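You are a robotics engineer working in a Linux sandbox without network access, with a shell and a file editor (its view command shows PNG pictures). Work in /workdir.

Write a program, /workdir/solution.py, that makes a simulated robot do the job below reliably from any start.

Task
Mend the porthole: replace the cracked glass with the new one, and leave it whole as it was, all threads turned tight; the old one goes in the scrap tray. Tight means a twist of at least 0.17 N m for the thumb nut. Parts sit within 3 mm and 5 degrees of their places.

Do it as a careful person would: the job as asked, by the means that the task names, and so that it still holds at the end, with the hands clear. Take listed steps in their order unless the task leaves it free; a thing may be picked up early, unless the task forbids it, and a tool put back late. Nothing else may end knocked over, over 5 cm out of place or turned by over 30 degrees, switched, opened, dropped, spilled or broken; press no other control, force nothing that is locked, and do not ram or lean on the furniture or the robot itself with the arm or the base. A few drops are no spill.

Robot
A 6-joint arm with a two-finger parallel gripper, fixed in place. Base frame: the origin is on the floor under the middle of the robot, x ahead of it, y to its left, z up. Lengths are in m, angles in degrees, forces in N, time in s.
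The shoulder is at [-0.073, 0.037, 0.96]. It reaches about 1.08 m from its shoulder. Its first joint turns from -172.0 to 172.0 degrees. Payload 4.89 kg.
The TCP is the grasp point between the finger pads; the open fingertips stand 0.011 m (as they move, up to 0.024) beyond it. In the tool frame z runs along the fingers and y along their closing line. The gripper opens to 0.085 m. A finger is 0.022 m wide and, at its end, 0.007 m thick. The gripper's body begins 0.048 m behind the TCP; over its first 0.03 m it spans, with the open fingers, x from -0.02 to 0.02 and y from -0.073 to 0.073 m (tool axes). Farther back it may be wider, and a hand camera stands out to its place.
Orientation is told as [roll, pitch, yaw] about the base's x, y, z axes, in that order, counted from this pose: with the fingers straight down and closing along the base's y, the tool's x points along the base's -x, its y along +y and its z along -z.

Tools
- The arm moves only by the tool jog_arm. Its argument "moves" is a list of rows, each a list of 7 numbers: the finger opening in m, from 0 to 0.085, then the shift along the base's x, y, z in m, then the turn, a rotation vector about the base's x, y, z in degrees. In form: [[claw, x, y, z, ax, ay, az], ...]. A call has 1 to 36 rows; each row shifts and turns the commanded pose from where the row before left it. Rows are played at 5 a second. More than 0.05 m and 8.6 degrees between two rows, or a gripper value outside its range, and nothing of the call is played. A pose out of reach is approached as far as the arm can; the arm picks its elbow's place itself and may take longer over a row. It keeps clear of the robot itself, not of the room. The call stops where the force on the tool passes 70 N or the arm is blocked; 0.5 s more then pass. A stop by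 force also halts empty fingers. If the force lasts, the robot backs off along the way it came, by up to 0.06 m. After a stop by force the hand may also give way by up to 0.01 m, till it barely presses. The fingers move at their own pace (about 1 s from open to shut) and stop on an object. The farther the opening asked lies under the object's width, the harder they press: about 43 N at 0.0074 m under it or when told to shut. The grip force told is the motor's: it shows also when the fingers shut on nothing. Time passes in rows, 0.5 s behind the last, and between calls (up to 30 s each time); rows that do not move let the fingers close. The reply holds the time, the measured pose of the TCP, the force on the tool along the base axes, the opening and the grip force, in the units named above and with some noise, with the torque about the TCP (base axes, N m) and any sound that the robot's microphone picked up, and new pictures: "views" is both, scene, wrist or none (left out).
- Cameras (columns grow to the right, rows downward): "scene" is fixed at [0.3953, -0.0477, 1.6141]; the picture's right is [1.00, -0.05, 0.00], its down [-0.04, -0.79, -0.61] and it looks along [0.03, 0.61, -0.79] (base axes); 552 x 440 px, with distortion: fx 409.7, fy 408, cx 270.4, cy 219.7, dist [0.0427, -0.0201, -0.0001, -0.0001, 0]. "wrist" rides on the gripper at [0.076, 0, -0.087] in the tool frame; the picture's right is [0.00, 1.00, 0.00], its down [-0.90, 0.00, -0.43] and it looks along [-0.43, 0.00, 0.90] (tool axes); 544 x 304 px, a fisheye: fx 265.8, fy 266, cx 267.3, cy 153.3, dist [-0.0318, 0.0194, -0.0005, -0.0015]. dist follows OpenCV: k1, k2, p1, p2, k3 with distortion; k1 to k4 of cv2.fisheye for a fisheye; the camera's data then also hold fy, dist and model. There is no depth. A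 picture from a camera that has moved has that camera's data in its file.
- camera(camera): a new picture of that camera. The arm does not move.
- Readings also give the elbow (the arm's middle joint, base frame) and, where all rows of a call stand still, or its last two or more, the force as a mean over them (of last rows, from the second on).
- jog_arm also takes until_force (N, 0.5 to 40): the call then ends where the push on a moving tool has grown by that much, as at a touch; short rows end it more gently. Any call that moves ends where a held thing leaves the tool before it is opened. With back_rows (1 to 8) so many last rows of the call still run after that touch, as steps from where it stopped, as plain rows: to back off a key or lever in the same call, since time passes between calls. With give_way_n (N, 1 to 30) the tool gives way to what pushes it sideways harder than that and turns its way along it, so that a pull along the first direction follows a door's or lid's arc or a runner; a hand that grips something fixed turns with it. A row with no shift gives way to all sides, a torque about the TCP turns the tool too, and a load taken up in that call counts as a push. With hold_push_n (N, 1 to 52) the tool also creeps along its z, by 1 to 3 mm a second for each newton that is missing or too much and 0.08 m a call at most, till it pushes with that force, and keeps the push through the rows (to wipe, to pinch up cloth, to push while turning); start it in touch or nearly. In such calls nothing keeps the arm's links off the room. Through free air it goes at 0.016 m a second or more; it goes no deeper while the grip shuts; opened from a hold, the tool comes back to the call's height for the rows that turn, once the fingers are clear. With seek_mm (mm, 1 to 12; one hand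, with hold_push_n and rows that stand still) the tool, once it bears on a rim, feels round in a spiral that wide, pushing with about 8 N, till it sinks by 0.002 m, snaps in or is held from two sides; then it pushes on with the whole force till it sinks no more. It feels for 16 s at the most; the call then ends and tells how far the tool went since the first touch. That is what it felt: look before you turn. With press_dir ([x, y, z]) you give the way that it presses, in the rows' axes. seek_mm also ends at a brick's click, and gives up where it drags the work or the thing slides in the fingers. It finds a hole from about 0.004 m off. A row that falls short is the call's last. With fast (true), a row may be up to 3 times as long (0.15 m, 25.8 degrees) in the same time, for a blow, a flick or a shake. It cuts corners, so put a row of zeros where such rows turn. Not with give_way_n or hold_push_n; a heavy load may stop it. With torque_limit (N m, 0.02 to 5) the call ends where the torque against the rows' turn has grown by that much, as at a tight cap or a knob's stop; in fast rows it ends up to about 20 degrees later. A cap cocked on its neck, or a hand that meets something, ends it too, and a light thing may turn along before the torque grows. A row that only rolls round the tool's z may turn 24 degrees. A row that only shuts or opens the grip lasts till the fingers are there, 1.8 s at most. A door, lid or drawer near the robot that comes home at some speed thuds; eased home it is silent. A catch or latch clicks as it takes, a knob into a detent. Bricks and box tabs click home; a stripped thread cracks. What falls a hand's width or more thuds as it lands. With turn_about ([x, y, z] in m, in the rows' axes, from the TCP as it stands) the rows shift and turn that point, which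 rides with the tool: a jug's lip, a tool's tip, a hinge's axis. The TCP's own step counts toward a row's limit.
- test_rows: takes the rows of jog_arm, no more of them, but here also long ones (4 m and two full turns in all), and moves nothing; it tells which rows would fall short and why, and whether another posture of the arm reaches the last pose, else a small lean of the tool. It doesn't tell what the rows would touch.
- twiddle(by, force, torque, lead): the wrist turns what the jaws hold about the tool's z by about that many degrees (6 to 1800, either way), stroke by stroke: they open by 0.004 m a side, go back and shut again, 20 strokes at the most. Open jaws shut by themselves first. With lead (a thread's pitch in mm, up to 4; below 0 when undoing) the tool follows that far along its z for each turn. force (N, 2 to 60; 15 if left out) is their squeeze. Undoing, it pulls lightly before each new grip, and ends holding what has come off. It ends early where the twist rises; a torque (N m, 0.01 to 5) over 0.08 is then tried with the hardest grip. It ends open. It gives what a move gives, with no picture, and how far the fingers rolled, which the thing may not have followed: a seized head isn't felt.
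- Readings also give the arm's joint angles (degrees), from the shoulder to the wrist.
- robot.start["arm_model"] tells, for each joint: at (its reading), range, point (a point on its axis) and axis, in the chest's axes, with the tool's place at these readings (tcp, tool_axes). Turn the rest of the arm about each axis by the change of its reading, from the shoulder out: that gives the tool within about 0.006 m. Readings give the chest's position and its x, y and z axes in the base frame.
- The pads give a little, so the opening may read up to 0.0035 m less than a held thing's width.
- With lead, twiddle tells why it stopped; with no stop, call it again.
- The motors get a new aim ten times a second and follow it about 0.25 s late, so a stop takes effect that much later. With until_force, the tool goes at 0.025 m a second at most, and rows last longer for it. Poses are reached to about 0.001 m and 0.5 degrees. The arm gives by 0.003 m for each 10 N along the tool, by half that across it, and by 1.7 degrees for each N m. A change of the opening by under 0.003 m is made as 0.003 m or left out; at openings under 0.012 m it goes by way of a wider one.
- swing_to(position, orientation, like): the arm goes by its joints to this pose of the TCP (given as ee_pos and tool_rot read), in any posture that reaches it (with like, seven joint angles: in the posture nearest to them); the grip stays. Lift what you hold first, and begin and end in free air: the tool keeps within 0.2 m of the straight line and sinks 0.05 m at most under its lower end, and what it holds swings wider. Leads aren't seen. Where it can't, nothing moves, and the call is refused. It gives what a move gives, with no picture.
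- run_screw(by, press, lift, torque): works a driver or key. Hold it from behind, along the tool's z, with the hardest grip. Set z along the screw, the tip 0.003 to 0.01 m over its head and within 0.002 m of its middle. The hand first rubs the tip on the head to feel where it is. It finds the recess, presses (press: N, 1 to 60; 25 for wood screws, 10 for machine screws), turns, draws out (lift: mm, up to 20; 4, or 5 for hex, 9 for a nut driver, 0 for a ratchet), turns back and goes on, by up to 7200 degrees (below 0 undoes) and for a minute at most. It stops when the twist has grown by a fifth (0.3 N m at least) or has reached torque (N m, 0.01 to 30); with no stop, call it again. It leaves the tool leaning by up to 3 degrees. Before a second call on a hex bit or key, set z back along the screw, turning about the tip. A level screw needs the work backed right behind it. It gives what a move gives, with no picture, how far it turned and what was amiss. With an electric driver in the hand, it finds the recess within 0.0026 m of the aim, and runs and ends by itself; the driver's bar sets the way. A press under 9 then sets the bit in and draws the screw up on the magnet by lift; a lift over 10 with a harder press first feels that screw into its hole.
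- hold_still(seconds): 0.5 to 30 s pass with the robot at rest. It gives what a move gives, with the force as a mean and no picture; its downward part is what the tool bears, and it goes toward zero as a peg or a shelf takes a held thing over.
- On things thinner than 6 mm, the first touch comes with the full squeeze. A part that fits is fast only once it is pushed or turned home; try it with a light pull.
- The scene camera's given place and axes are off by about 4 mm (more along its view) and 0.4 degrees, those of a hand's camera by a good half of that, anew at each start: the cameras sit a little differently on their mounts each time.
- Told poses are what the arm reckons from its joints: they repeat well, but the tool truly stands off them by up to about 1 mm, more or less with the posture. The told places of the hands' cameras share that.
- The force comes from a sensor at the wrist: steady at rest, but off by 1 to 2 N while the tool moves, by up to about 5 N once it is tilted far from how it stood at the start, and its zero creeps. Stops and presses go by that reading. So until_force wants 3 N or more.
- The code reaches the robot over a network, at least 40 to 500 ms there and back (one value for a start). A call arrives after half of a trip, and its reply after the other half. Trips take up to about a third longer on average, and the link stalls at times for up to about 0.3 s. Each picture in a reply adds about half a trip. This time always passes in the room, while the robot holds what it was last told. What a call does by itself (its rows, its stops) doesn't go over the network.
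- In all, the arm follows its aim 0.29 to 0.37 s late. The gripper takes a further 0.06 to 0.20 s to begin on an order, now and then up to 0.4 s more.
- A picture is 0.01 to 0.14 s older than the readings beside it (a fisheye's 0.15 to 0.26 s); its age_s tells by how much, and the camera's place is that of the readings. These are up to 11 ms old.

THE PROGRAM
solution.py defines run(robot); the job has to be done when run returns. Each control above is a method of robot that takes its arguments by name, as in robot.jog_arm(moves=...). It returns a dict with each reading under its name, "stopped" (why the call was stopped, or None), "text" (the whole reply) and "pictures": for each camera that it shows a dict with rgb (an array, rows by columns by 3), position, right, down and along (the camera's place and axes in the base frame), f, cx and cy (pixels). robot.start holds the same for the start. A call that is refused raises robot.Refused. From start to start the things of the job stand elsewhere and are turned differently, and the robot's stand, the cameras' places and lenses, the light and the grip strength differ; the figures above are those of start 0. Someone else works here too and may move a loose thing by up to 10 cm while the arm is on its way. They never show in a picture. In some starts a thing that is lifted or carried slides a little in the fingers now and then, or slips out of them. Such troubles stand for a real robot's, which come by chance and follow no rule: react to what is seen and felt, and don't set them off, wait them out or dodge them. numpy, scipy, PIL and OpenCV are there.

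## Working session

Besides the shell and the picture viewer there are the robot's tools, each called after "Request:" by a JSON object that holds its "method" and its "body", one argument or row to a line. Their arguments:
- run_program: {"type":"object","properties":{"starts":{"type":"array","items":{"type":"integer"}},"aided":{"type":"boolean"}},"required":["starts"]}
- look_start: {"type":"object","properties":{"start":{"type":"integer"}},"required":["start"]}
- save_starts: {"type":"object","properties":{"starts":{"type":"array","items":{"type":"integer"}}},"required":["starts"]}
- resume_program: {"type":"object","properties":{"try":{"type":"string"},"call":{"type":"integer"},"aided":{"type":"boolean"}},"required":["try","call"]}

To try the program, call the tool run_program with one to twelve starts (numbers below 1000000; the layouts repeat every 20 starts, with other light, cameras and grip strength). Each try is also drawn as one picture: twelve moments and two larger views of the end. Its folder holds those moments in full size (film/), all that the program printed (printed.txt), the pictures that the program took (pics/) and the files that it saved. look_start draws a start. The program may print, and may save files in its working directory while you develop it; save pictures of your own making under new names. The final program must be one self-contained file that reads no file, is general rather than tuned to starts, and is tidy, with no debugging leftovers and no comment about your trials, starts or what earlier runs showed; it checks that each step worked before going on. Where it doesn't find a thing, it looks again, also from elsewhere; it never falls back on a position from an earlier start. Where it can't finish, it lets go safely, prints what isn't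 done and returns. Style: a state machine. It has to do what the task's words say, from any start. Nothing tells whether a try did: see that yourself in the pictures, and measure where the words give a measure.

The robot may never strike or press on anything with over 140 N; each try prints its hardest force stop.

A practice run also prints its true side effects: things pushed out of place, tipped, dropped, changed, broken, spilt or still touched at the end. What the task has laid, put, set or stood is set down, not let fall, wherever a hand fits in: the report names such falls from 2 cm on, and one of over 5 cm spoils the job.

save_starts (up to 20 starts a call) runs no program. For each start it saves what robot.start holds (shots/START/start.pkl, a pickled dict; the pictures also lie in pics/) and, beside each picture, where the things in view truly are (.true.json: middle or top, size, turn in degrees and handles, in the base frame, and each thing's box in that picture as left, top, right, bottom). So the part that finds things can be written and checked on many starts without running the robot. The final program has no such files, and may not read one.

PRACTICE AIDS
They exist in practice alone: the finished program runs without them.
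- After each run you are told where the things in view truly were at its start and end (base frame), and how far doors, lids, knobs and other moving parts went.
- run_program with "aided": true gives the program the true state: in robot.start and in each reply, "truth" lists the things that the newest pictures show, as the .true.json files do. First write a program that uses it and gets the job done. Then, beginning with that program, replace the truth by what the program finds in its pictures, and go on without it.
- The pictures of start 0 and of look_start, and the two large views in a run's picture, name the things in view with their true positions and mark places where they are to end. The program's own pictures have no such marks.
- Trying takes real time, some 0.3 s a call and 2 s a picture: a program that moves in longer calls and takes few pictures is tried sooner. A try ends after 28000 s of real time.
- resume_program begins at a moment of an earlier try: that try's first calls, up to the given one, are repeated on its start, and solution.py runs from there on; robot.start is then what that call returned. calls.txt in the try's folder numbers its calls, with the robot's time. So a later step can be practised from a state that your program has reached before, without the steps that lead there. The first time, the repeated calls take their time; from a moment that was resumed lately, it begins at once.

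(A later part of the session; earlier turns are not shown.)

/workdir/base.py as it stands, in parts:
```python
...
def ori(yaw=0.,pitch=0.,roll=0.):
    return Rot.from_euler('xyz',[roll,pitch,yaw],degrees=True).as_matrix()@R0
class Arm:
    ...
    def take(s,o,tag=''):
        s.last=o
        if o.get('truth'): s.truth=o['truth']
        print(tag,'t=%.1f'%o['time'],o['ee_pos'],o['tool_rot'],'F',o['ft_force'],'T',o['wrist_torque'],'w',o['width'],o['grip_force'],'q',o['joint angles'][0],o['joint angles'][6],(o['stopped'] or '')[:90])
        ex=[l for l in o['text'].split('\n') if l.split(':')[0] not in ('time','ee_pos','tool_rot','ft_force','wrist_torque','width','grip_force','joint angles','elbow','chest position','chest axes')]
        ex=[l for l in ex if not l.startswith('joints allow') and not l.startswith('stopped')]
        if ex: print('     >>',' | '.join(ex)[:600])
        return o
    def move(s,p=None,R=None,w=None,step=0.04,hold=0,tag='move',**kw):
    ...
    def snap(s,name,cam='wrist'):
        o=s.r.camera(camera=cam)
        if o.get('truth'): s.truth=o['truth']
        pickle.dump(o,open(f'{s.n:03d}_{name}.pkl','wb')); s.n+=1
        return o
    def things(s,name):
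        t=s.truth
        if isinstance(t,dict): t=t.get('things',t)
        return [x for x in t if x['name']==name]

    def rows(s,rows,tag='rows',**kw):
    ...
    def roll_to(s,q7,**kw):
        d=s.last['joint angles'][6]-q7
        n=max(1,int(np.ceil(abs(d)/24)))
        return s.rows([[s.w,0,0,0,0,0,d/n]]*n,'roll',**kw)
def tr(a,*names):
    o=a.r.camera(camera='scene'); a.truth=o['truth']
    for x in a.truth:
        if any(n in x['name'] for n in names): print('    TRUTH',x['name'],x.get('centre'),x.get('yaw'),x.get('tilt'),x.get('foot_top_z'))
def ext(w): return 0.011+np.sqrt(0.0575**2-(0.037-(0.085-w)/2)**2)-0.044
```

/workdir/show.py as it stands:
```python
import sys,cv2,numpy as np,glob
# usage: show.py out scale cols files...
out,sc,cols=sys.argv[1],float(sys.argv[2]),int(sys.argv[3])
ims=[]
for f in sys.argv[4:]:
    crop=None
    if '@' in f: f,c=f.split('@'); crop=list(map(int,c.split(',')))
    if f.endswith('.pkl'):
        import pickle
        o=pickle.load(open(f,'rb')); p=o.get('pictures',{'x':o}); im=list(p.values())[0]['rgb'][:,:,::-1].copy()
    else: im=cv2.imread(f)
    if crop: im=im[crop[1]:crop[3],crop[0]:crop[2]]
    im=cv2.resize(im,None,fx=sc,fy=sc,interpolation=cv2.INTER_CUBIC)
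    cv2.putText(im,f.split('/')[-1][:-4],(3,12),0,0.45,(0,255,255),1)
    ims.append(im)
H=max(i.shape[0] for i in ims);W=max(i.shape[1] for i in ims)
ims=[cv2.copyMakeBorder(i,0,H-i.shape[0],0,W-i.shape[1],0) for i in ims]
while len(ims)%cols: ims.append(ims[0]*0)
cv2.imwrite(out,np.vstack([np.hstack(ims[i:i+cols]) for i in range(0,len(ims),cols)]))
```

View /workdir/v/a.png

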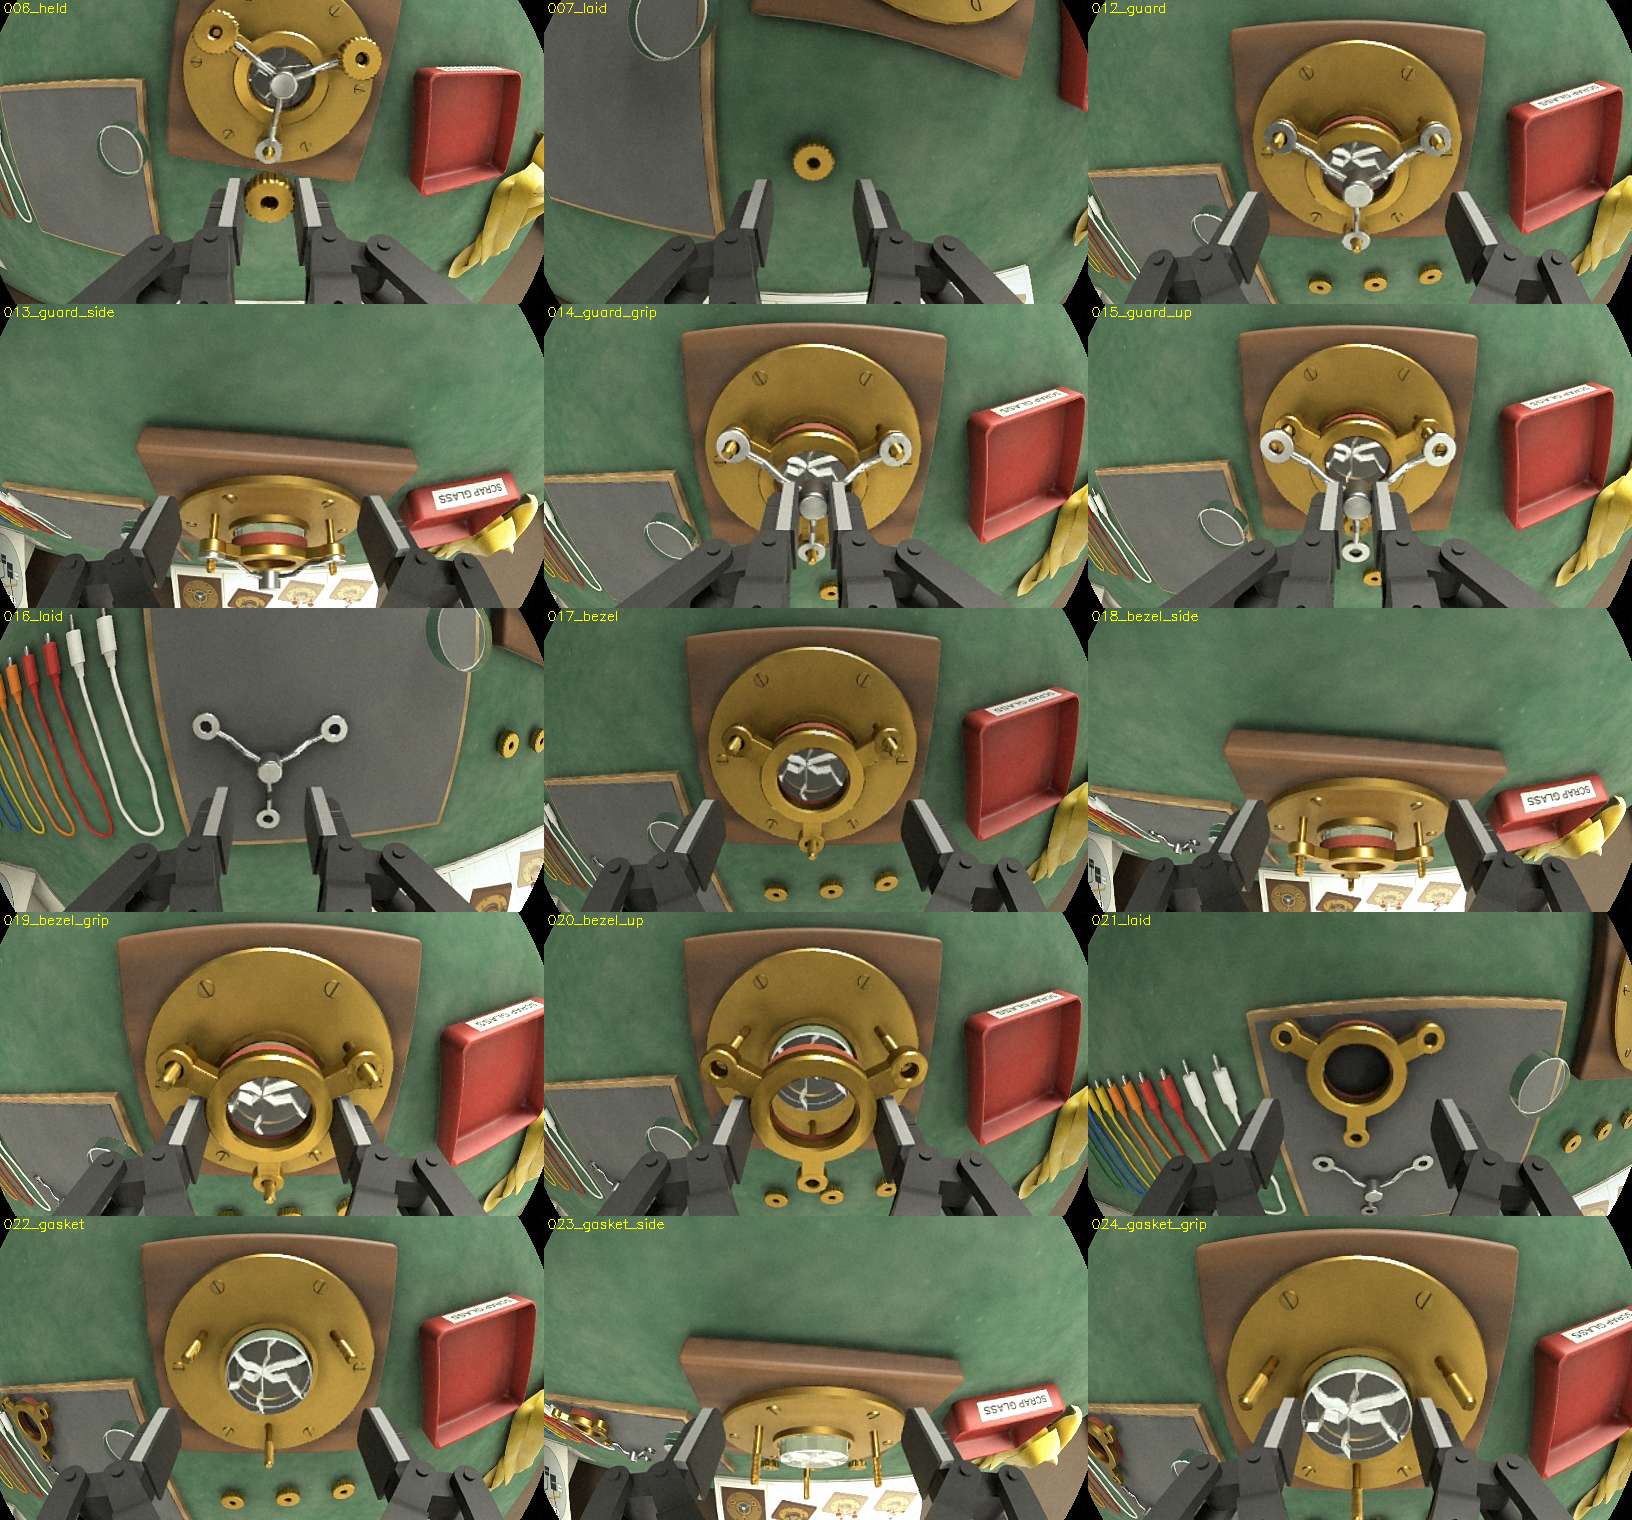

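```bash
cd /workdir; R=runs/005_start13; python3 show.py v/a.png 3 3 runs/005_start0/020_*.pkl@170,90,370,290 $R/020_*.pkl@170,90,370,290 $R/021_*.pkl@170,20,370,220  runs/005_start0/018_*.pkl@170,130,370,300 runs/005_start0/023_*.pkl@170,130,370,300 runs/005_start0/013_*.pkl@170,130,370,300; for s in 13 9 6; do grep -A14 'w 0.060' runs/005_start$s/log.txt | grep -v 'mean f' | head -16 | cut -c1-150 | grep -v 'glass\|guard\|frame'; done; grep 'TRUTH porthole [gb][ae]' $R/log.txt
```

```text
grip t=322.3 [0.6258, 0.4706, 0.8078] [-0.2, 0.4, -10.0] F [0.2, 0.8, 0.6] T [-0.16, 0.03, 0.0] w 0.0601 40.7 q 29.2 39.3 
move t=326.4 [0.6258, 0.4707, 0.8374] [-0.2, 0.4, -10.0] F [0.2, 0.5, -2.0] T [-0.06, 0.04, -0.01] w 0.0601 40.7 q 29.3 39.3 
move t=328.1 [0.6253, 0.471, 0.8572] [-0.2, 0.4, -10.0] F [0.7, 0.8, -1.8] T [-0.1, 0.12, -0.01] w 0.0601 40.6 q 29.3 39.3 
    TRUTH porthole gasket [0.623, 0.471, 0.833] -100.0 0 [0.829, 0.837]
    TRUTH porthole bezel [0.634, 0.469, 0.841] -100.0 0 [0.837, 0.846]
    TRUTH porthole parts board [0.665, 0.236, 0.745] -90.0 0 [0.74, 0.75]
move t=331.1 [0.6642, 0.1905, 0.8706] [-0.2, 0.4, -10.0] F [0.4, 0.8, -1.6] T [-0.14, 0.08, -0.01] w 0.0601 40.5 q 5.3 15.4 
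move t=333.0 [0.6643, 0.1905, 0.7778] [-0.2, 0.4, -10.1] F [-1.7, 0.3, 6.5] T [-0.06, 0.12, 0.04] w 0.0601 40.7 q 5.3 15.4 
down t=334.3 [0.6643, 0.1905, 0.7778] [-0.2, 0.4, -10.1] F [0.2, 0.9, 2.0] T [-0.14, 0.07, -0.04] w 0.0601 40.1 q 5.3 15.4 stopped in row 3: the force
open t=335.9 [0.6642, 0.1905, 0.7777] [-0.2, 0.4, -10.0] F [0.5, 0.7, 1.0] T [-0.09, 0.08, 0.01] w 0.0724 0.1 q 5.3 15.4 
move t=337.5 [0.6644, 0.1904, 0.8174] [-0.2, 0.2, -10.0] F [0.3, 0.5, -0.5] T [-0.09, 0.06, 0.0] w 0.0724 0.1 q 5.3 15.4 
move t=339.3 [0.664, 0.1905, 0.8694] [-0.1, 0.1, -10.0] F [0.5, 1.2, -0.1] T [-0.17, 0.1, -0.01] w 0.0724 0.1 q 5.3 15.4 
grip t=297.6 [0.5681, 0.4651, 0.8079] [-0.1, 0.2, 4.9] F [0.8, -0.2, 1.0] T [0.0, 0.09, 0.03] w 0.0601 29.7 q 31.2 26.4 
move t=301.3 [0.5678, 0.4651, 0.837] [-0.1, 0.2, 4.9] F [0.2, -0.3, -1.5] T [0.03, 0.05, -0.03] w 0.0601 30.0 q 31.3 26.4 
move t=302.6 [0.5681, 0.4653, 0.8576] [0.0, 0.2, 4.9] F [0.3, -0.1, -1.6] T [0.02, 0.04, -0.02] w 0.0601 29.8 q 31.3 26.4 
    TRUTH porthole gasket [0.567, 0.465, 0.833] -85.0 0 [0.829, 0.837]
    TRUTH porthole bezel [0.579, 0.466, 0.842] -85.0 0 [0.837, 0.846]
    TRUTH porthole parts board [0.631, 0.224, 0.745] -90.0 0 [0.74, 0.75]
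move t=305.3 [0.6064, 0.1847, 0.8701] [0.0, 0.2, 4.8] F [0.3, 0.2, -0.8] T [-0.05, 0.05, 0.01] w 0.0601 29.9 q 5.3 0.4 
move t=307.0 [0.6067, 0.1852, 0.7777] [-0.1, 0.2, 4.9] F [-2.5, 0.1, 7.5] T [-0.13, 0.05, 0.02] w 0.0601 30.5 q 5.3 0.5 
down t=308.2 [0.6068, 0.1852, 0.7777] [-0.1, 0.2, 4.9] F [0.2, 0.2, 1.9] T [-0.07, 0.04, 0.03] w 0.0601 30.0 q 5.3 0.4 stopped in row 3: the force on 
open t=309.6 [0.6068, 0.1852, 0.7777] [-0.1, 0.2, 4.9] F [0.0, 0.0, 1.2] T [-0.01, 0.0, 0.02] w 0.0724 0.1 q 5.3 0.4 
move t=311.0 [0.6062, 0.1847, 0.8173] [-0.1, 0.2, 4.9] F [0.7, -0.1, 0.3] T [0.02, 0.12, -0.02] w 0.0724 0.1 q 5.3 0.4 
move t=312.5 [0.6059, 0.1846, 0.8695] [0.0, 0.2, 4.9] F [0.4, 0.1, 0.2] T [-0.03, 0.08, -0.01] w 0.0724 0.1 q 5.3 0.4 
    TRUTH porthole gasket [0.465, 0.462, 0.783] -98.0 0 [0.779, 0.787]
    TRUTH porthole bezel [0.477, 0.46, 0.792] -98.0 0 [0.787, 0.796]
    TRUTH porthole gasket [0.464, 0.462, 0.833] -98.0 0 [0.829, 0.837]
    TRUTH porthole bezel [0.476, 0.46, 0.841] -98.0 0 [0.837, 0.846]
    TRUTH porthole gasket [0.504, 0.182, 0.751] -97.0 15 [0.739, 0.763]
    TRUTH porthole bezel [0.514, 0.18, 0.762] -97.0 15 [0.745, 0.779]Traceback (most recent call last):
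  File "/workdir/show.py", line 10, in <module>
    o=pickle.load(open(f,'rb')); p=o.get('pictures',{'x':o}); im=list(p.values())[0]['rgb'][:,:,::-1].copy()
                  ~~~~^^^^^^^^
FileNotFoundError: [Errno 2] No such file or directory: 'runs/005_start0/020_*.pkl'
```

View /workdir/v/a.png

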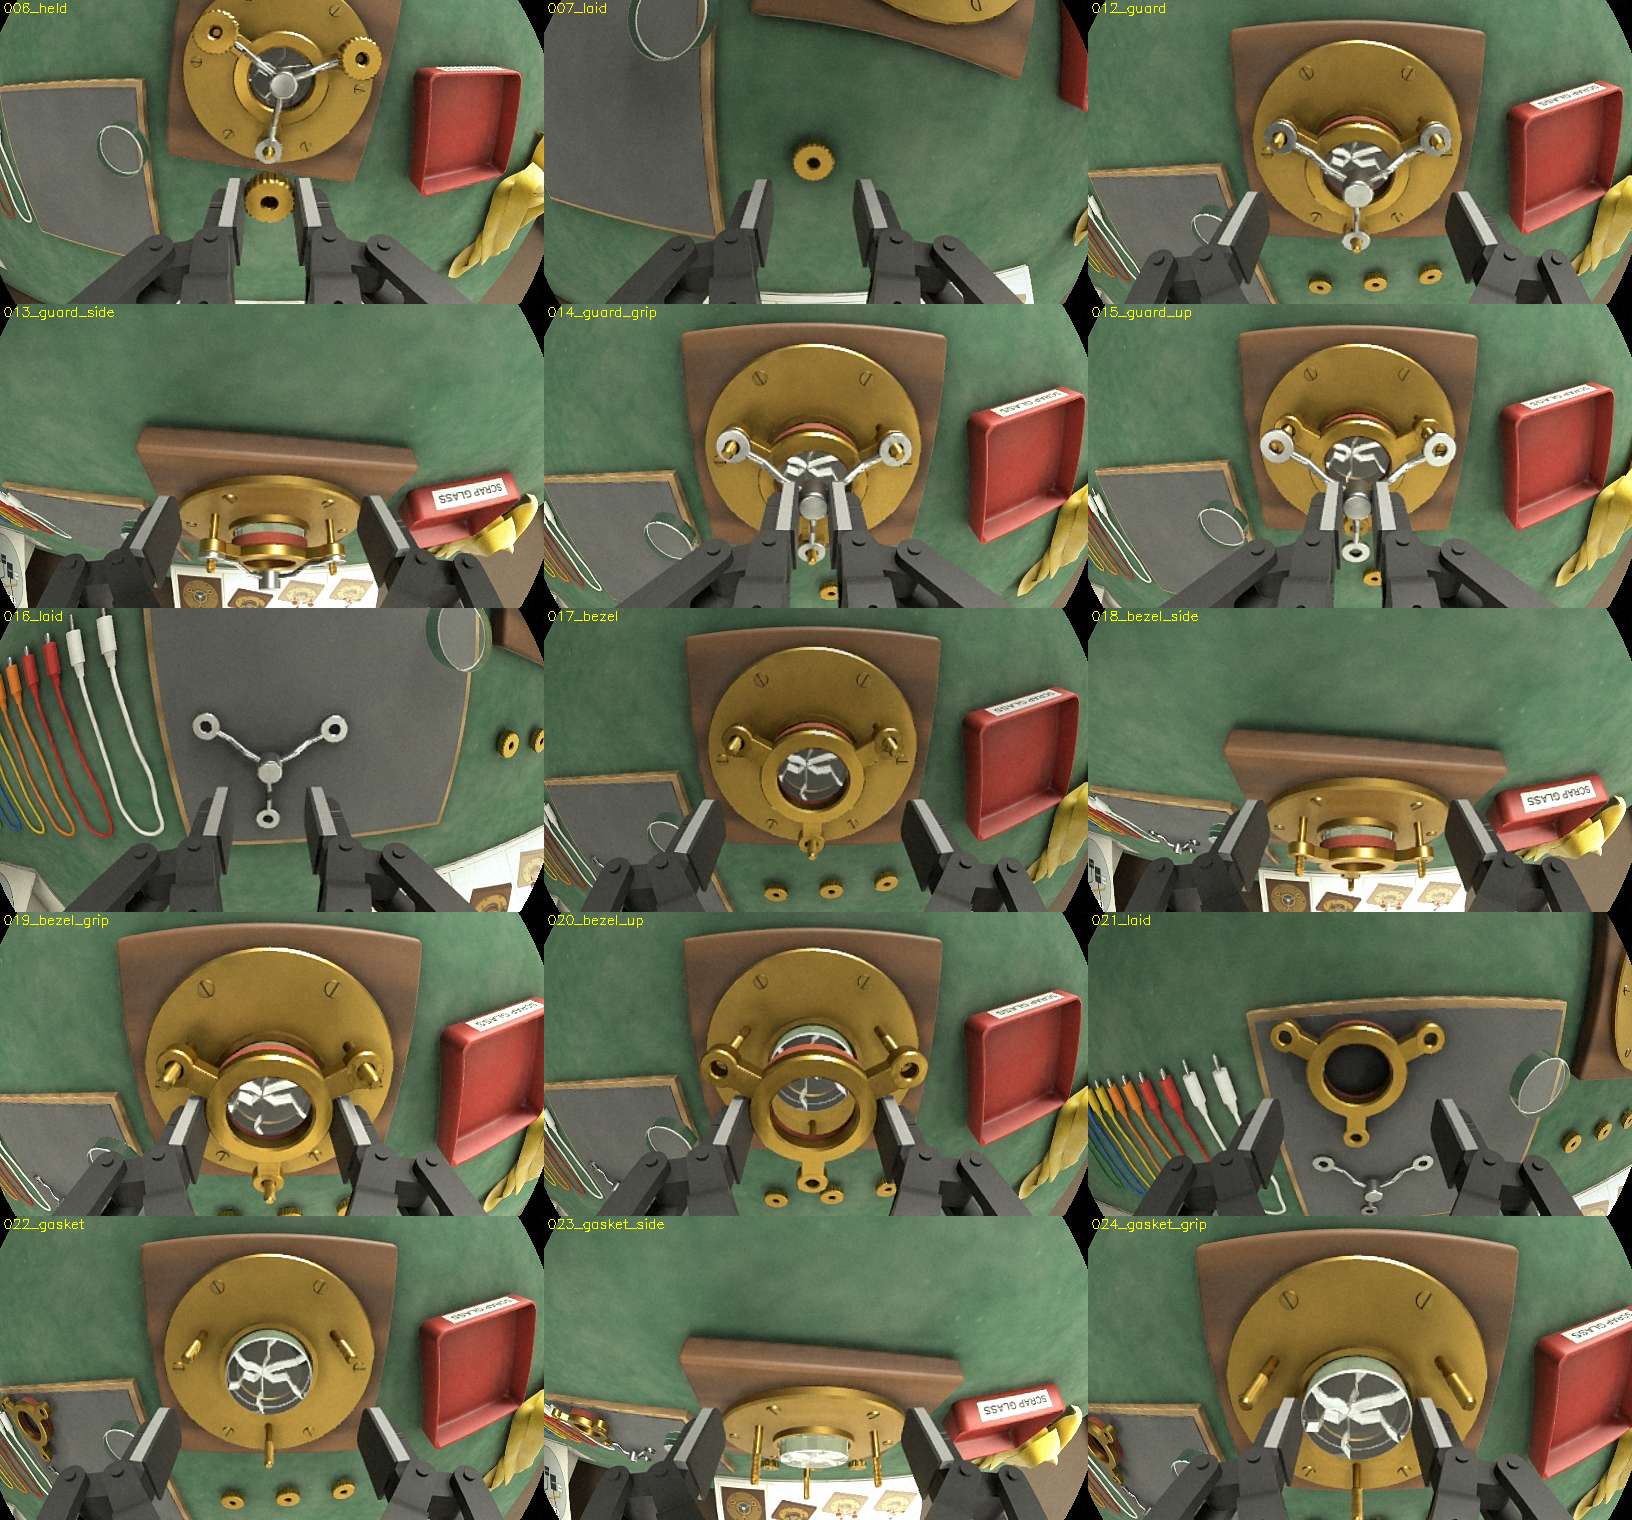

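```bash
cd /workdir; sed -i "s/    if f.endswith('.pkl'):/    f=sorted(glob.glob(f))[0]\n    if f.endswith('.pkl'):/" show.py; R=runs/005_start13; python3 show.py v/a.png 2.6 3 runs/005_start0/020_*.pkl@170,90,370,290 $R/020_*.pkl@170,90,370,290 $R/021_*.pkl@170,0,370,200  runs/005_start0/018_*.pkl@170,130,370,300 runs/005_start0/023_*.pkl@170,130,370,300 runs/005_start0/013_*.pkl@170,130,370,300
```

```text
(no output)
```

View /workdir/v/a.png

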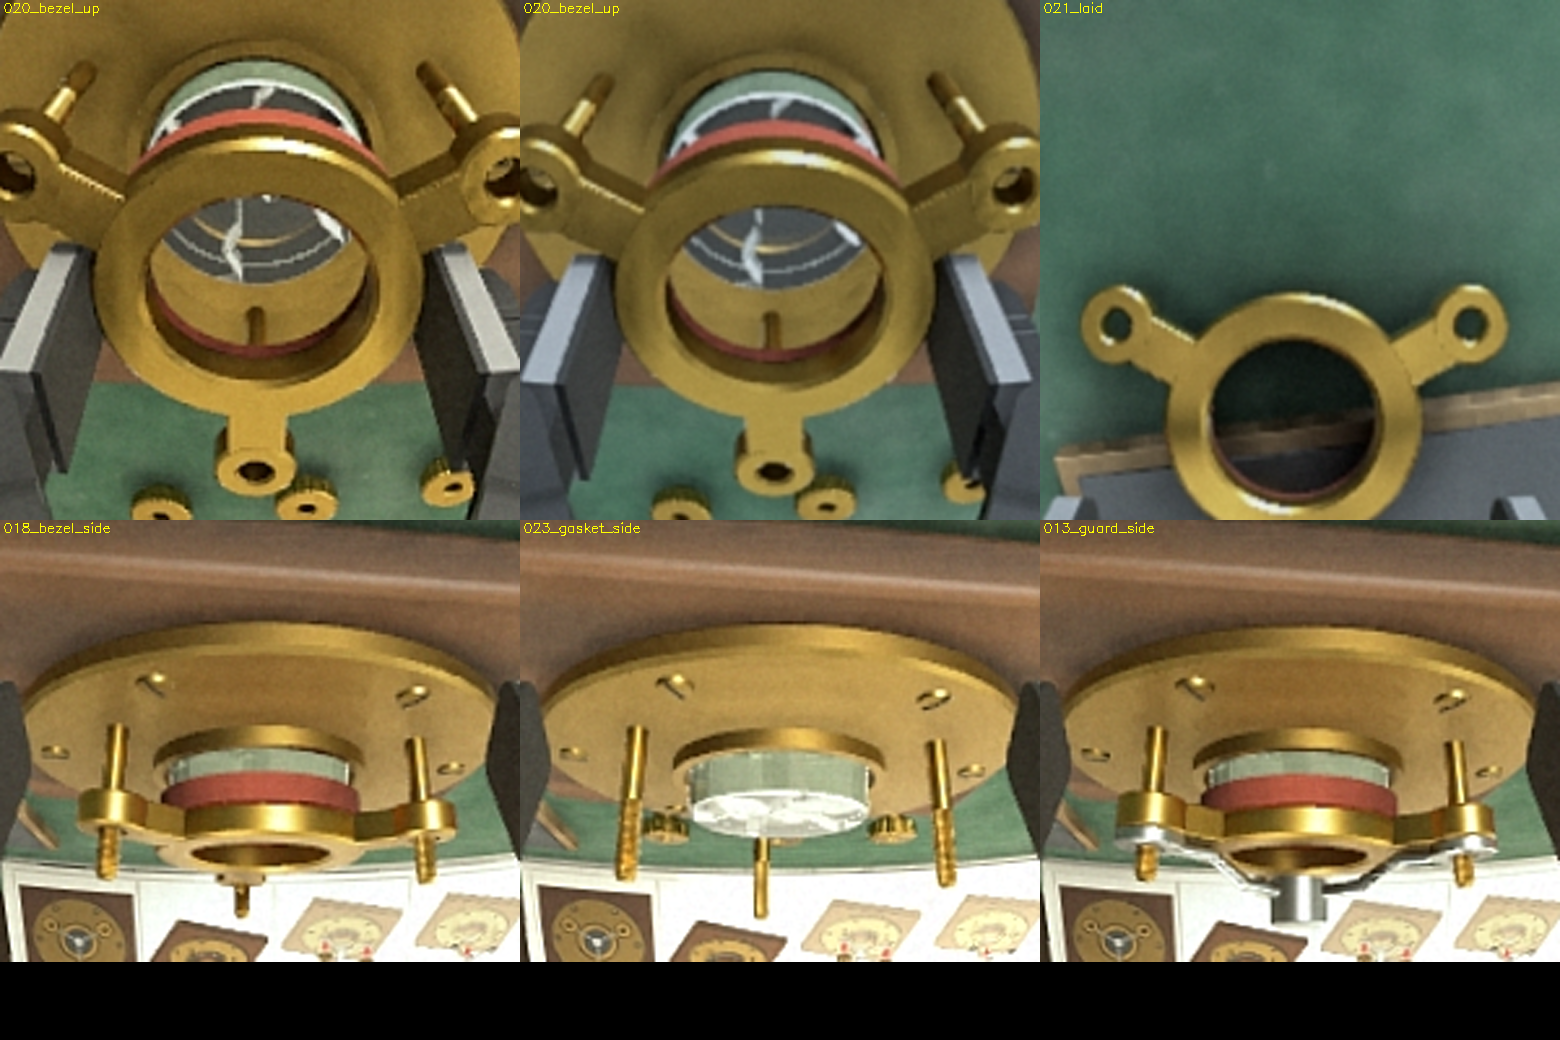

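```bash
cd /workdir; tail -4 runs/005_start0/calls.txt; cat > e5.py <<'E'
def ring(a,name):
    x=a.things(name)[0]; y=np.radians(x['yaw']+90); c=np.array(x['centre'])
    return c-0.01175*np.array([np.cos(y),np.sin(y),0]), x['yaw']+90
def run(robot):
    a=Arm(robot); a.w=0.066
    a.move(a.p+[0,0,0.04]); a.move([0.45,0.46,0.95]); tr(a,'porthole','glass','nut')
    T=a.truth
    def get(n): a.truth=T; return a.things(n)
    f=get('porthole frame')[0]; c=np.array(f['centre']); yaw=f['yaw']+90
    nuts=[np.array(x['centre']) for x in get('thumb nut')]
    g=np.array(get('glass')[0]['centre']); tray=get('scrap')[0]['top']
    bz,by=ring(a,'porthole bezel'); gd,gy=ring(a,'porthole guard')
    a.move([c[0],c[1],0.84],R=ori(yaw),w=0.066)
    a.move([c[0],c[1],0.776+ext(0.052)],step=0.004,until_force=4)
    a.rows([[0.045,0,0,0,0,0,0]],'grip'); a.snap('old_grip')
    a.move(a.p+[0,0,0.012],step=0.002,until_force=25,hold=2,tag='lift')
    a.move([c[0],c[1],0.86],hold=1); a.snap('old_up')
    a.move([tray[0],tray[1],0.86],hold=1); a.snap('old_tray')
    a.move([tray[0],tray[1],0.778]); a.move([tray[0],tray[1],0.768],step=0.002,until_force=3,tag='down')
    a.rows([[0.064,0,0,0,0,0,0]],'open'); a.move([tray[0],tray[1],0.85],hold=1); a.snap('old_laid')
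    a.move([c[0],c[1],0.86],w=0.085)
    a.move([c[0],c[1],0.84],hold=1); a.snap('empty')
    a.move([c[0]-0.07,c[1],0.87],R=ori(0,-25))
    a.move([c[0]-0.09,c[1],0.80],R=ori(0,-30),hold=1); a.snap('empty_side')
    a.move([c[0]-0.07,c[1],0.87],R=ori(0,-25))
    a.move([g[0],g[1],0.87],R=ori(yaw),w=0.07)
    a.move([g[0],g[1],0.758+ext(0.052)],step=0.02)
    a.rows([[0.045,0,0,0,0,0,0]],'grip'); a.snap('new_grip')
    a.move([g[0],g[1],0.86]); a.move([c[0],c[1],0.86],hold=1); a.snap('new_over')
    a.move([c[0],c[1],0.806],hold=1); a.snap('new_near')
    a.move([c[0],c[1],0.790],step=0.001,until_force=4,tag='down'); tr(a,'glass')
    a.move(a.p-[0,0,0.004],step=0.001,until_force=12,tag='push'); tr(a,'glass')
    a.rows([[0.064,0,0,0,0,0,0]],'open'); a.move([c[0],c[1],0.85],hold=1); a.snap('new_in'); tr(a,'glass')
    # bezel
    u=np.array([np.cos(np.radians(by)),np.sin(np.radians(by)),0])
    a.move([bz[0],bz[1],0.86]+0.002*u,w=0.072,R=ori(by))
    a.move([bz[0],bz[1],0.779]+0.002*u,step=0.02)
    a.rows([[0.05,0,0,0,0,0,0]],'grip'); a.snap('bezel_grip')
    a.move([a.p[0],a.p[1],0.86]); u=np.array([np.cos(np.radians(yaw)),np.sin(np.radians(yaw)),0])
    a.move([c[0],c[1],0.86]+0.002*u,R=ori(yaw))
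    a.move([a.p[0],a.p[1],0.834],hold=1); a.snap('bezel_near')
    a.move([a.p[0],a.p[1],0.802],step=0.002,until_force=4,tag='down'); tr(a,'bezel','gasket')
    a.move(a.p-[0,0,0.006],step=0.001,until_force=15,tag='push'); tr(a,'bezel','gasket')
    a.rows([[0.072,0,0,0,0,0,0]],'open'); a.move([c[0],c[1],0.86],hold=1); a.snap('bezel_in'); tr(a,'bezel','gasket','glass')
    # guard
    a.move([gd[0],gd[1],0.86],w=0.03,R=ori(gy))
    a.move([gd[0],gd[1],0.787],step=0.02)
    a.rows([[0.0,0,0,0,0,0,0]],'grip'); a.snap('guard_grip')
    a.move([a.p[0],a.p[1],0.87]); a.move([c[0],c[1],0.87],R=ori(yaw))
    a.move([a.p[0],a.p[1],0.85],hold=1); a.snap('guard_near')
    a.move([a.p[0],a.p[1],0.828],step=0.002,until_force=4,tag='down'); tr(a,'guard')
    a.move(a.p-[0,0,0.004],step=0.001,until_force=10,tag='push'); tr(a,'guard')
    a.rows([[0.03,0,0,0,0,0,0]],'open'); a.move([c[0],c[1],0.86],hold=1); a.snap('guard_in'); tr(a,'porthole')
    n=nuts[0]; s=c+0.047*u
    a.move([n[0],n[1],0.86],w=0.04)
    a.move([n[0],n[1],0.746+0.024],step=0.02)
    a.rows([[0.018,0,0,0,0,0,0]],'grip'); a.snap('nut_grip')
    a.move([n[0],n[1],0.86]); a.move([s[0],s[1],0.86]); a.move([s[0],s[1],0.843],hold=1); a.snap('nut_near')
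    a.roll_to(-166)
    a.move([s[0],s[1],0.832],step=0.001,until_force=4,tag='down'); tr(a,'nut')
    for k in range(9):
        o=a.rows([[0.018,0,0,0,0,0,0]]+[[0.018,0,0,-0.00007,0,0,-23.8]]*14,'stroke%d'%k,torque_limit=0.12); tr(a,'nut')
        if o['stopped']: break
        a.rows([[0.032,0,0,0,0,0,0]]+[[0.032,0,0,0,0,0,23.8]]*14,'back')
    a.take(robot.hold_still(seconds=0.5))
    a.rows([[0.0,0,0,0,0,0,0]],'hard')
    for k in range(12):
        o=a.rows([[0.0,0,0,0,0,0,-3]],'tight'); 
        if abs(o['wrist_torque'][2])>0.35: break
    tr(a,'nut','frame')
E
cat base.py e5.py > solution.py
```

```text
153 333.2 s camera
154 336.7 s jog_arm
155 336.9 s camera
156 337.0 s camera
```

Request:
{"method": "resume_program", "body": {
  "try": "005_start0",
  "call": 154,
  "aided": true
}}

```text
start 0: the program ran to its end; ended at 531 s after 122 calls; force stops 0; side effects: ph nut1 is still touched; picture: runs/006_start0/film.png
truly, at the start (base frame, m): porthole frame middle [0.502, 0.466, 0.774], turned -97.0 degrees; glass middle [0.572, 0.324, 0.758], turned -171.0 degrees; porthole gasket middle [0.502, 0.466, 0.783], turned -97.0 degrees; porthole bezel middle [0.514, 0.464, 0.792], turned -97.0 degrees; porthole guard middle [0.514, 0.464, 0.806], turned -97.0 degrees; thumb nut middle [0.549, 0.46, 0.807], turned -97.0 degrees; thumb nut middle [0.484, 0.509, 0.807], turned -97.0 degrees; thumb nut middle [0.474, 0.428, 0.807], turned -97.0 degrees; cracked glass middle [0.502, 0.466, 0.776], turned -97.0 degrees; scrap top [0.535, 0.66, 0.744], turned -78.0 degrees
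truly, at the end (base frame, m): porthole frame middle [0.502, 0.466, 0.774], turned -97.0 degrees; glass middle [0.502, 0.466, 0.776], turned -172.0 degrees; porthole gasket middle [0.501, 0.466, 0.786], turned -97.0 degrees; porthole bezel middle [0.514, 0.464, 0.793], turned -97.0 degrees; porthole guard middle [0.515, 0.465, 0.808], turned -97.0 degrees; thumb nut middle [0.549, 0.46, 0.806], turned -49.0 degrees; thumb nut middle [0.663, 0.466, 0.747], turned -138.0 degrees; thumb nut middle [0.662, 0.525, 0.747], turned -122.0 degrees; cracked glass middle [0.536, 0.66, 0.752], turned -98.0 degrees; scrap top [0.535, 0.66, 0.744], turned -78.0 degrees; scrap tray middle [0.535, 0.66, 0.756], turned -78.0 degrees; porthole parts board middle [0.618, 0.229, 0.745], turned -93.0 degrees; leaflet middle [0.91, 0.479, 0.873], turned -89.0 degrees; duster middle [0.648, 0.819, 0.76], its own corners [[0.53, 0.824, 0.741], [0.651, 0.878, 0.741], [0.76, 0.739, 0.765], [0.728, 0.833, 0.758]], 21% lying open; white plug middle [0.546, 0.085, 0.746], turned -90.0 degrees; white lead middle [0.648, 0.07, 0.743]
```

```bash
cd /workdir; d=$(ls -d runs/* | tail -1); echo $d; egrep -v '^(back|roll|move)|mean force[^|]*$|parts board' $d/log.txt | cut -c1-150 | grep -v 'thumb nut .0.66'
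```

```text
runs/006_start0
    TRUTH porthole frame [0.502, 0.466, 0.774] -97.0 0 [0.74, 0.809]
    TRUTH glass [0.572, 0.324, 0.758] -171.0 0 [0.75, 0.766]
    TRUTH porthole gasket [0.54, 0.186, 0.754] -98.0 0 [0.75, 0.758]
    TRUTH porthole bezel [0.552, 0.184, 0.762] -98.0 0 [0.758, 0.767]
    TRUTH porthole guard [0.665, 0.184, 0.76] -98.0 0 [0.75, 0.77]
    TRUTH cracked glass [0.502, 0.466, 0.776] -98.0 0 [0.768, 0.784]
grip t=346.6 [0.5024, 0.4659, 0.7972] [0.0, 0.0, -7.1] F [0.4, -0.1, 1.1] T [-0.04, 0.1, 0.0] w 0.0518 33.4 q 34.4 41.5 
lift t=349.4 [0.5022, 0.4661, 0.8087] [0.0, 0.0, -7.1] F [0.5, 0.5, -1.5] T [-0.07, 0.07, 0.0] w 0.0518 32.0 q 34.4 41.6 
down t=356.5 [0.5358, 0.6599, 0.7731] [0.0, 0.0, -7.1] F [0.6, 0.5, 0.3] T [-0.06, 0.05, 0.01] w 0.0518 32.5 q 44.7 51.8 stopped in row 6: the force o
open t=357.7 [0.5358, 0.6598, 0.7731] [0.0, 0.0, -7.1] F [0.4, 0.4, 0.4] T [-0.05, 0.05, 0.01] w 0.064 0.0 q 44.7 51.8 
grip t=373.2 [0.5712, 0.3235, 0.7789] [-0.1, 0.2, -7.0] F [0.5, -0.4, 0.0] T [0.04, 0.08, 0.03] w 0.0515 33.3 q 19.5 26.5 
down t=381.8 [0.5017, 0.466, 0.7969] [-0.1, 0.2, -7.0] F [0.8, 0.1, 0.9] T [-0.04, 0.12, 0.01] w 0.0515 33.3 q 34.5 41.5 stopped in row 14: the force 
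    TRUTH glass [0.502, 0.466, 0.776] -171.0 0 [0.768, 0.784]
    TRUTH cracked glass [0.536, 0.66, 0.752] -98.0 0 [0.744, 0.76]
push t=383.8 [0.5022, 0.4659, 0.7966] [-0.1, 0.1, -7.0] F [-0.1, 2.0, 8.5] T [-0.22, 0.01, 0.04] w 0.0515 33.2 q 34.4 41.4 
    TRUTH glass [0.502, 0.466, 0.776] -171.0 0 [0.768, 0.784]
    TRUTH cracked glass [0.536, 0.66, 0.752] -98.0 0 [0.744, 0.76]
open t=386.3 [0.5022, 0.4657, 0.7967] [-0.1, 0.2, -7.0] F [0.6, 0.5, 0.2] T [-0.08, 0.08, 0.01] w 0.064 0.1 q 34.4 41.4 
    TRUTH glass [0.502, 0.465, 0.776] -171.0 0 [0.768, 0.784]
    TRUTH cracked glass [0.536, 0.66, 0.752] -98.0 0 [0.744, 0.76]
grip t=394.1 [0.5418, 0.1847, 0.7799] [0.1, 0.1, -7.9] F [1.0, 0.9, 0.5] T [-0.06, 0.13, 0.02] w 0.0602 40.1 q 5.9 13.8 
down t=403.2 [0.5036, 0.4649, 0.8096] [0.2, 0.1, -7.0] F [0.2, 0.0, 0.4] T [0.08, 0.09, 0.03] w 0.0602 40.2 q 34.2 41.2 stopped in row 15: the force o
    TRUTH porthole gasket [0.502, 0.465, 0.784] -97.0 0 [0.779, 0.788]
    TRUTH porthole bezel [0.514, 0.464, 0.792] -97.0 0 [0.787, 0.797]
push t=405.7 [0.5036, 0.4649, 0.8095] [0.3, 0.0, -6.9] F [-2.4, -2.6, 13.7] T [0.12, 0.18, 0.05] w 0.0602 41.4 q 34.2 41.1 
    TRUTH porthole gasket [0.502, 0.465, 0.784] -97.0 0 [0.779, 0.788]
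    TRUTH porthole bezel [0.514, 0.464, 0.792] -97.0 0 [0.787, 0.797]
open t=408.6 [0.5038, 0.4653, 0.8094] [0.1, -0.1, -7.0] F [0.4, 0.2, 0.3] T [-0.03, 0.06, 0.03] w 0.0723 0.1 q 34.3 41.3 
    TRUTH glass [0.503, 0.466, 0.776] -171.0 0 [0.768, 0.784]
    TRUTH porthole gasket [0.502, 0.466, 0.783] -97.0 0 [0.779, 0.787]
    TRUTH porthole bezel [0.514, 0.464, 0.792] -97.0 0 [0.787, 0.796]
    TRUTH cracked glass [0.536, 0.66, 0.752] -98.0 0 [0.744, 0.76]
grip t=416.3 [0.6526, 0.1857, 0.7868] [-0.2, -0.2, -7.8] F [0.4, 0.1, 0.4] T [-0.03, 0.05, 0.02] w 0.0157 42.9 q 5.0 12.8 
down t=424.9 [0.5019, 0.4662, 0.8331] [-0.2, -0.3, -6.8] F [0.7, 0.2, 0.6] T [0.0, 0.08, 0.03] w 0.0157 42.8 q 34.6 41.4 stopped in row 12: the force 
    TRUTH porthole guard [0.514, 0.465, 0.806] -97.0 0 [0.796, 0.817]
push t=426.9 [0.5019, 0.4662, 0.833] [-0.2, -0.4, -6.8] F [-1.1, -1.2, 9.4] T [-0.04, 0.14, 0.03] w 0.0157 43.0 q 34.6 41.4 
    TRUTH porthole guard [0.514, 0.465, 0.806] -97.0 0 [0.796, 0.816]
open t=428.7 [0.5019, 0.4662, 0.833] [-0.2, -0.4, -6.8] F [0.3, 0.0, 0.0] T [0.0, 0.05, 0.02] w 0.0301 0.1 q 34.6 41.4 
    TRUTH porthole frame [0.502, 0.466, 0.774] -97.0 0 [0.74, 0.809]
    TRUTH porthole gasket [0.502, 0.466, 0.783] -97.0 0 [0.779, 0.787]
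    TRUTH porthole bezel [0.514, 0.464, 0.792] -97.0 0 [0.787, 0.796]
    TRUTH porthole guard [0.514, 0.465, 0.806] -97.0 0 [0.796, 0.816]
grip t=436.4 [0.6631, 0.4056, 0.7705] [-0.2, -0.4, -6.8] F [0.6, 0.1, 0.7] T [-0.04, 0.06, 0.01] w 0.025 33.5 q 23.4 30.2 
down t=446.0 [0.5485, 0.4601, 0.8372] [-0.1, -0.1, -162.3] F [-0.5, 0.2, 0.3] T [-0.07, -0.03, 0.01] w 0.0243 26.0 q 31.7 -166.0 stopped in row 9: the
    TRUTH thumb nut [0.549, 0.46, 0.813] 87.0 0 [0.806, 0.82]
stroke0 t=450.8 [0.5486, 0.46, 0.836] [-0.1, -0.1, -135.2] F [0.4, 1.0, -0.3] T [-0.12, 0.1, 0.03] w 0.0243 25.7 q 31.7 166.9 
    TRUTH thumb nut [0.549, 0.46, 0.813] 115.0 0 [0.806, 0.82]
stroke1 t=460.2 [0.5488, 0.4599, 0.8352] [-0.2, -0.3, -135.5] F [1.0, 1.1, 2.7] T [-0.09, 0.03, 0.04] w 0.025 32.2 q 31.7 167.2 
    TRUTH thumb nut [0.549, 0.46, 0.812] 141.0 0 [0.805, 0.819]
stroke2 t=469.8 [0.5486, 0.4599, 0.8335] [0.0, -0.3, -135.6] F [0.2, 0.3, 2.7] T [-0.05, 0.03, 0.03] w 0.025 33.1 q 31.8 167.3 
    TRUTH thumb nut [0.549, 0.46, 0.811] 168.0 0 [0.804, 0.818]
stroke3 t=479.0 [0.5484, 0.4599, 0.8325] [0.0, -0.3, -135.3] F [0.8, 1.4, 2.9] T [-0.11, 0.03, 0.01] w 0.025 33.7 q 31.8 167.1 
    TRUTH thumb nut [0.549, 0.46, 0.81] -166.0 0 [0.803, 0.817]
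stroke4 t=488.6 [0.5487, 0.4599, 0.8313] [-0.2, -0.4, -135.5] F [0.8, 1.4, 3.2] T [-0.11, 0.01, 0.04] w 0.025 33.8 q 31.7 167.2 
    TRUTH thumb nut [0.549, 0.46, 0.809] -140.0 0 [0.802, 0.816]
stroke5 t=497.5 [0.549, 0.4599, 0.8299] [0.0, -0.2, -135.3] F [0.5, 0.6, 2.8] T [-0.08, 0.08, 0.04] w 0.025 32.6 q 31.8 167.0 
    TRUTH thumb nut [0.549, 0.46, 0.808] -113.0 0 [0.801, 0.815]
stroke6 t=506.8 [0.5487, 0.4601, 0.8279] [-0.1, -0.2, -135.1] F [0.0, 0.4, -0.1] T [-0.05, 0.04, 0.04] w 0.0243 25.2 q 31.7 166.8 
    TRUTH thumb nut [0.549, 0.46, 0.807] -86.0 0 [0.8, 0.814]
stroke7 t=515.2 [0.5487, 0.4599, 0.8266] [-0.1, -0.4, -89.9] F [0.3, 0.6, -0.6] T [-0.09, 0.06, -0.06] w 0.024 25.4 q 31.8 121.8 stopped in row 14: th
    TRUTH thumb nut [0.549, 0.46, 0.806] -13.0 0 [0.799, 0.813]
 t=516.5 [0.5487, 0.4599, 0.8266] [-0.1, -0.4, -89.1] F [-0.2, 1.0, -0.3] T [-0.12, 0.01, -0.05] w 0.024 24.8 q 31.8 121.0 
hard t=518.4 [0.5487, 0.4599, 0.8266] [-0.1, -0.4, -88.8] F [-0.1, 0.8, -0.4] T [-0.11, 0.0, 0.02] w 0.024 42.3 q 31.8 120.7 
tight t=519.6 [0.5487, 0.4599, 0.8266] [-0.1, -0.4, -91.8] F [0.2, 0.4, -0.1] T [-0.05, 0.04, 0.03] w 0.024 41.3 q 31.8 123.7 
tight t=520.7 [0.5487, 0.4599, 0.8266] [-0.1, -0.4, -95.0] F [0.1, 0.9, -0.1] T [-0.13, 0.03, 0.04] w 0.024 42.1 q 31.8 126.8 
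tight t=521.7 [0.5487, 0.4599, 0.8266] [-0.1, -0.4, -97.9] F [0.4, 0.8, -0.1] T [-0.11, 0.06, 0.04] w 0.024 41.6 q 31.8 129.7 
tight t=522.8 [0.5487, 0.4599, 0.8266] [-0.1, -0.4, -100.9] F [0.2, 0.3, 0.0] T [-0.03, 0.04, 0.04] w 0.024 41.9 q 31.8 132.7 
tight t=523.8 [0.5487, 0.4599, 0.8266] [-0.1, -0.3, -104.0] F [0.8, 1.0, -0.5] T [-0.14, 0.14, 0.05] w 0.024 41.9 q 31.8 135.8 
tight t=524.9 [0.5487, 0.4599, 0.8266] [-0.1, -0.3, -106.8] F [0.4, 0.9, -0.2] T [-0.12, 0.07, 0.04] w 0.024 41.4 q 31.8 138.6 
tight t=525.9 [0.5487, 0.4599, 0.8266] [-0.1, -0.3, -109.9] F [0.4, 0.9, -0.1] T [-0.13, 0.07, 0.04] w 0.024 41.4 q 31.8 141.7 
tight t=526.9 [0.5487, 0.4599, 0.8265] [-0.1, -0.3, -112.9] F [0.2, 0.6, -0.2] T [-0.09, 0.05, 0.04] w 0.024 42.1 q 31.8 144.7 
tight t=528.0 [0.5487, 0.4599, 0.8265] [-0.1, -0.3, -115.9] F [0.2, 0.5, -0.2] T [-0.08, 0.05, 0.05] w 0.024 41.8 q 31.8 147.7 
tight t=529.0 [0.5487, 0.4599, 0.8265] [-0.1, -0.3, -119.0] F [0.6, 0.9, -0.6] T [-0.12, 0.09, 0.05] w 0.024 41.7 q 31.8 150.7 
tight t=530.0 [0.5487, 0.4599, 0.8265] [-0.1, -0.3, -121.9] F [-0.1, 0.8, 0.0] T [-0.1, 0.01, 0.04] w 0.024 41.8 q 31.8 153.7 
tight t=531.1 [0.5487, 0.4599, 0.8265] [-0.1, -0.3, -125.0] F [0.4, 0.5, -0.3] T [-0.06, 0.09, 0.05] w 0.024 42.4 q 31.8 156.8 
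    TRUTH porthole frame [0.502, 0.466, 0.774] -97.0 0 [0.74, 0.809]
    TRUTH thumb nut [0.549, 0.46, 0.806] -49.0 0 [0.799, 0.813]
```

```bash
cd /workdir; R=runs/006_start0; grep -A2 'stroke7' $R/log.txt; grep -i 'sound\|heard\|click\|crack[^e]' $R/log.txt; tail -22 $R/calls.txt | head -8; ls $R $R/film | tr '\n' ' '; python3 show.py v/a.png 1 3 $R/0{00,02,04,05,06,07,08,09,11,12,14,17}_*.pkl
```

```text
stroke7 t=515.2 [0.5487, 0.4599, 0.8266] [-0.1, -0.4, -89.9] F [0.3, 0.6, -0.6] T [-0.09, 0.06, -0.06] w 0.024 25.4 q 31.8 121.8 stopped in row 14: the torque grew by the amount asked; the commanded pose is now the meas
    TRUTH thumb nut [0.549, 0.46, 0.806] -13.0 0 [0.799, 0.813]
    TRUTH thumb nut [0.663, 0.466, 0.747] -138.0 0 [0.74, 0.754]
255 497.7 s camera
256 501.8 s jog_arm
257 506.8 s jog_arm
258 507.0 s camera
259 511.1 s jog_arm
260 515.2 s jog_arm
261 515.3 s camera
262 516.5 s hold_still
runs/006_start0: 000_old_grip.pkl 001_old_up.pkl 002_old_tray.pkl 003_old_laid.pkl 004_empty.pkl 005_empty_side.pkl 006_new_grip.pkl 007_new_over.pkl 008_new_near.pkl 009_new_in.pkl 010_bezel_grip.pkl 011_bezel_near.pkl 012_bezel_in.pkl 013_guard_grip.pkl 014_guard_near.pkl 015_guard_in.pkl 016_nut_grip.pkl 017_nut_near.pkl calls.txt film film.png log.txt pics printed.txt solution.py  runs/006_start0/film: 00_0s.png 01_39s.png 02_88s.png 03_128s.png 04_181s.png 05_256s.png 06_377s.png 07_410s.png 08_451s.png 09_479s.png 10_507s.png 11_531s.png 
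```

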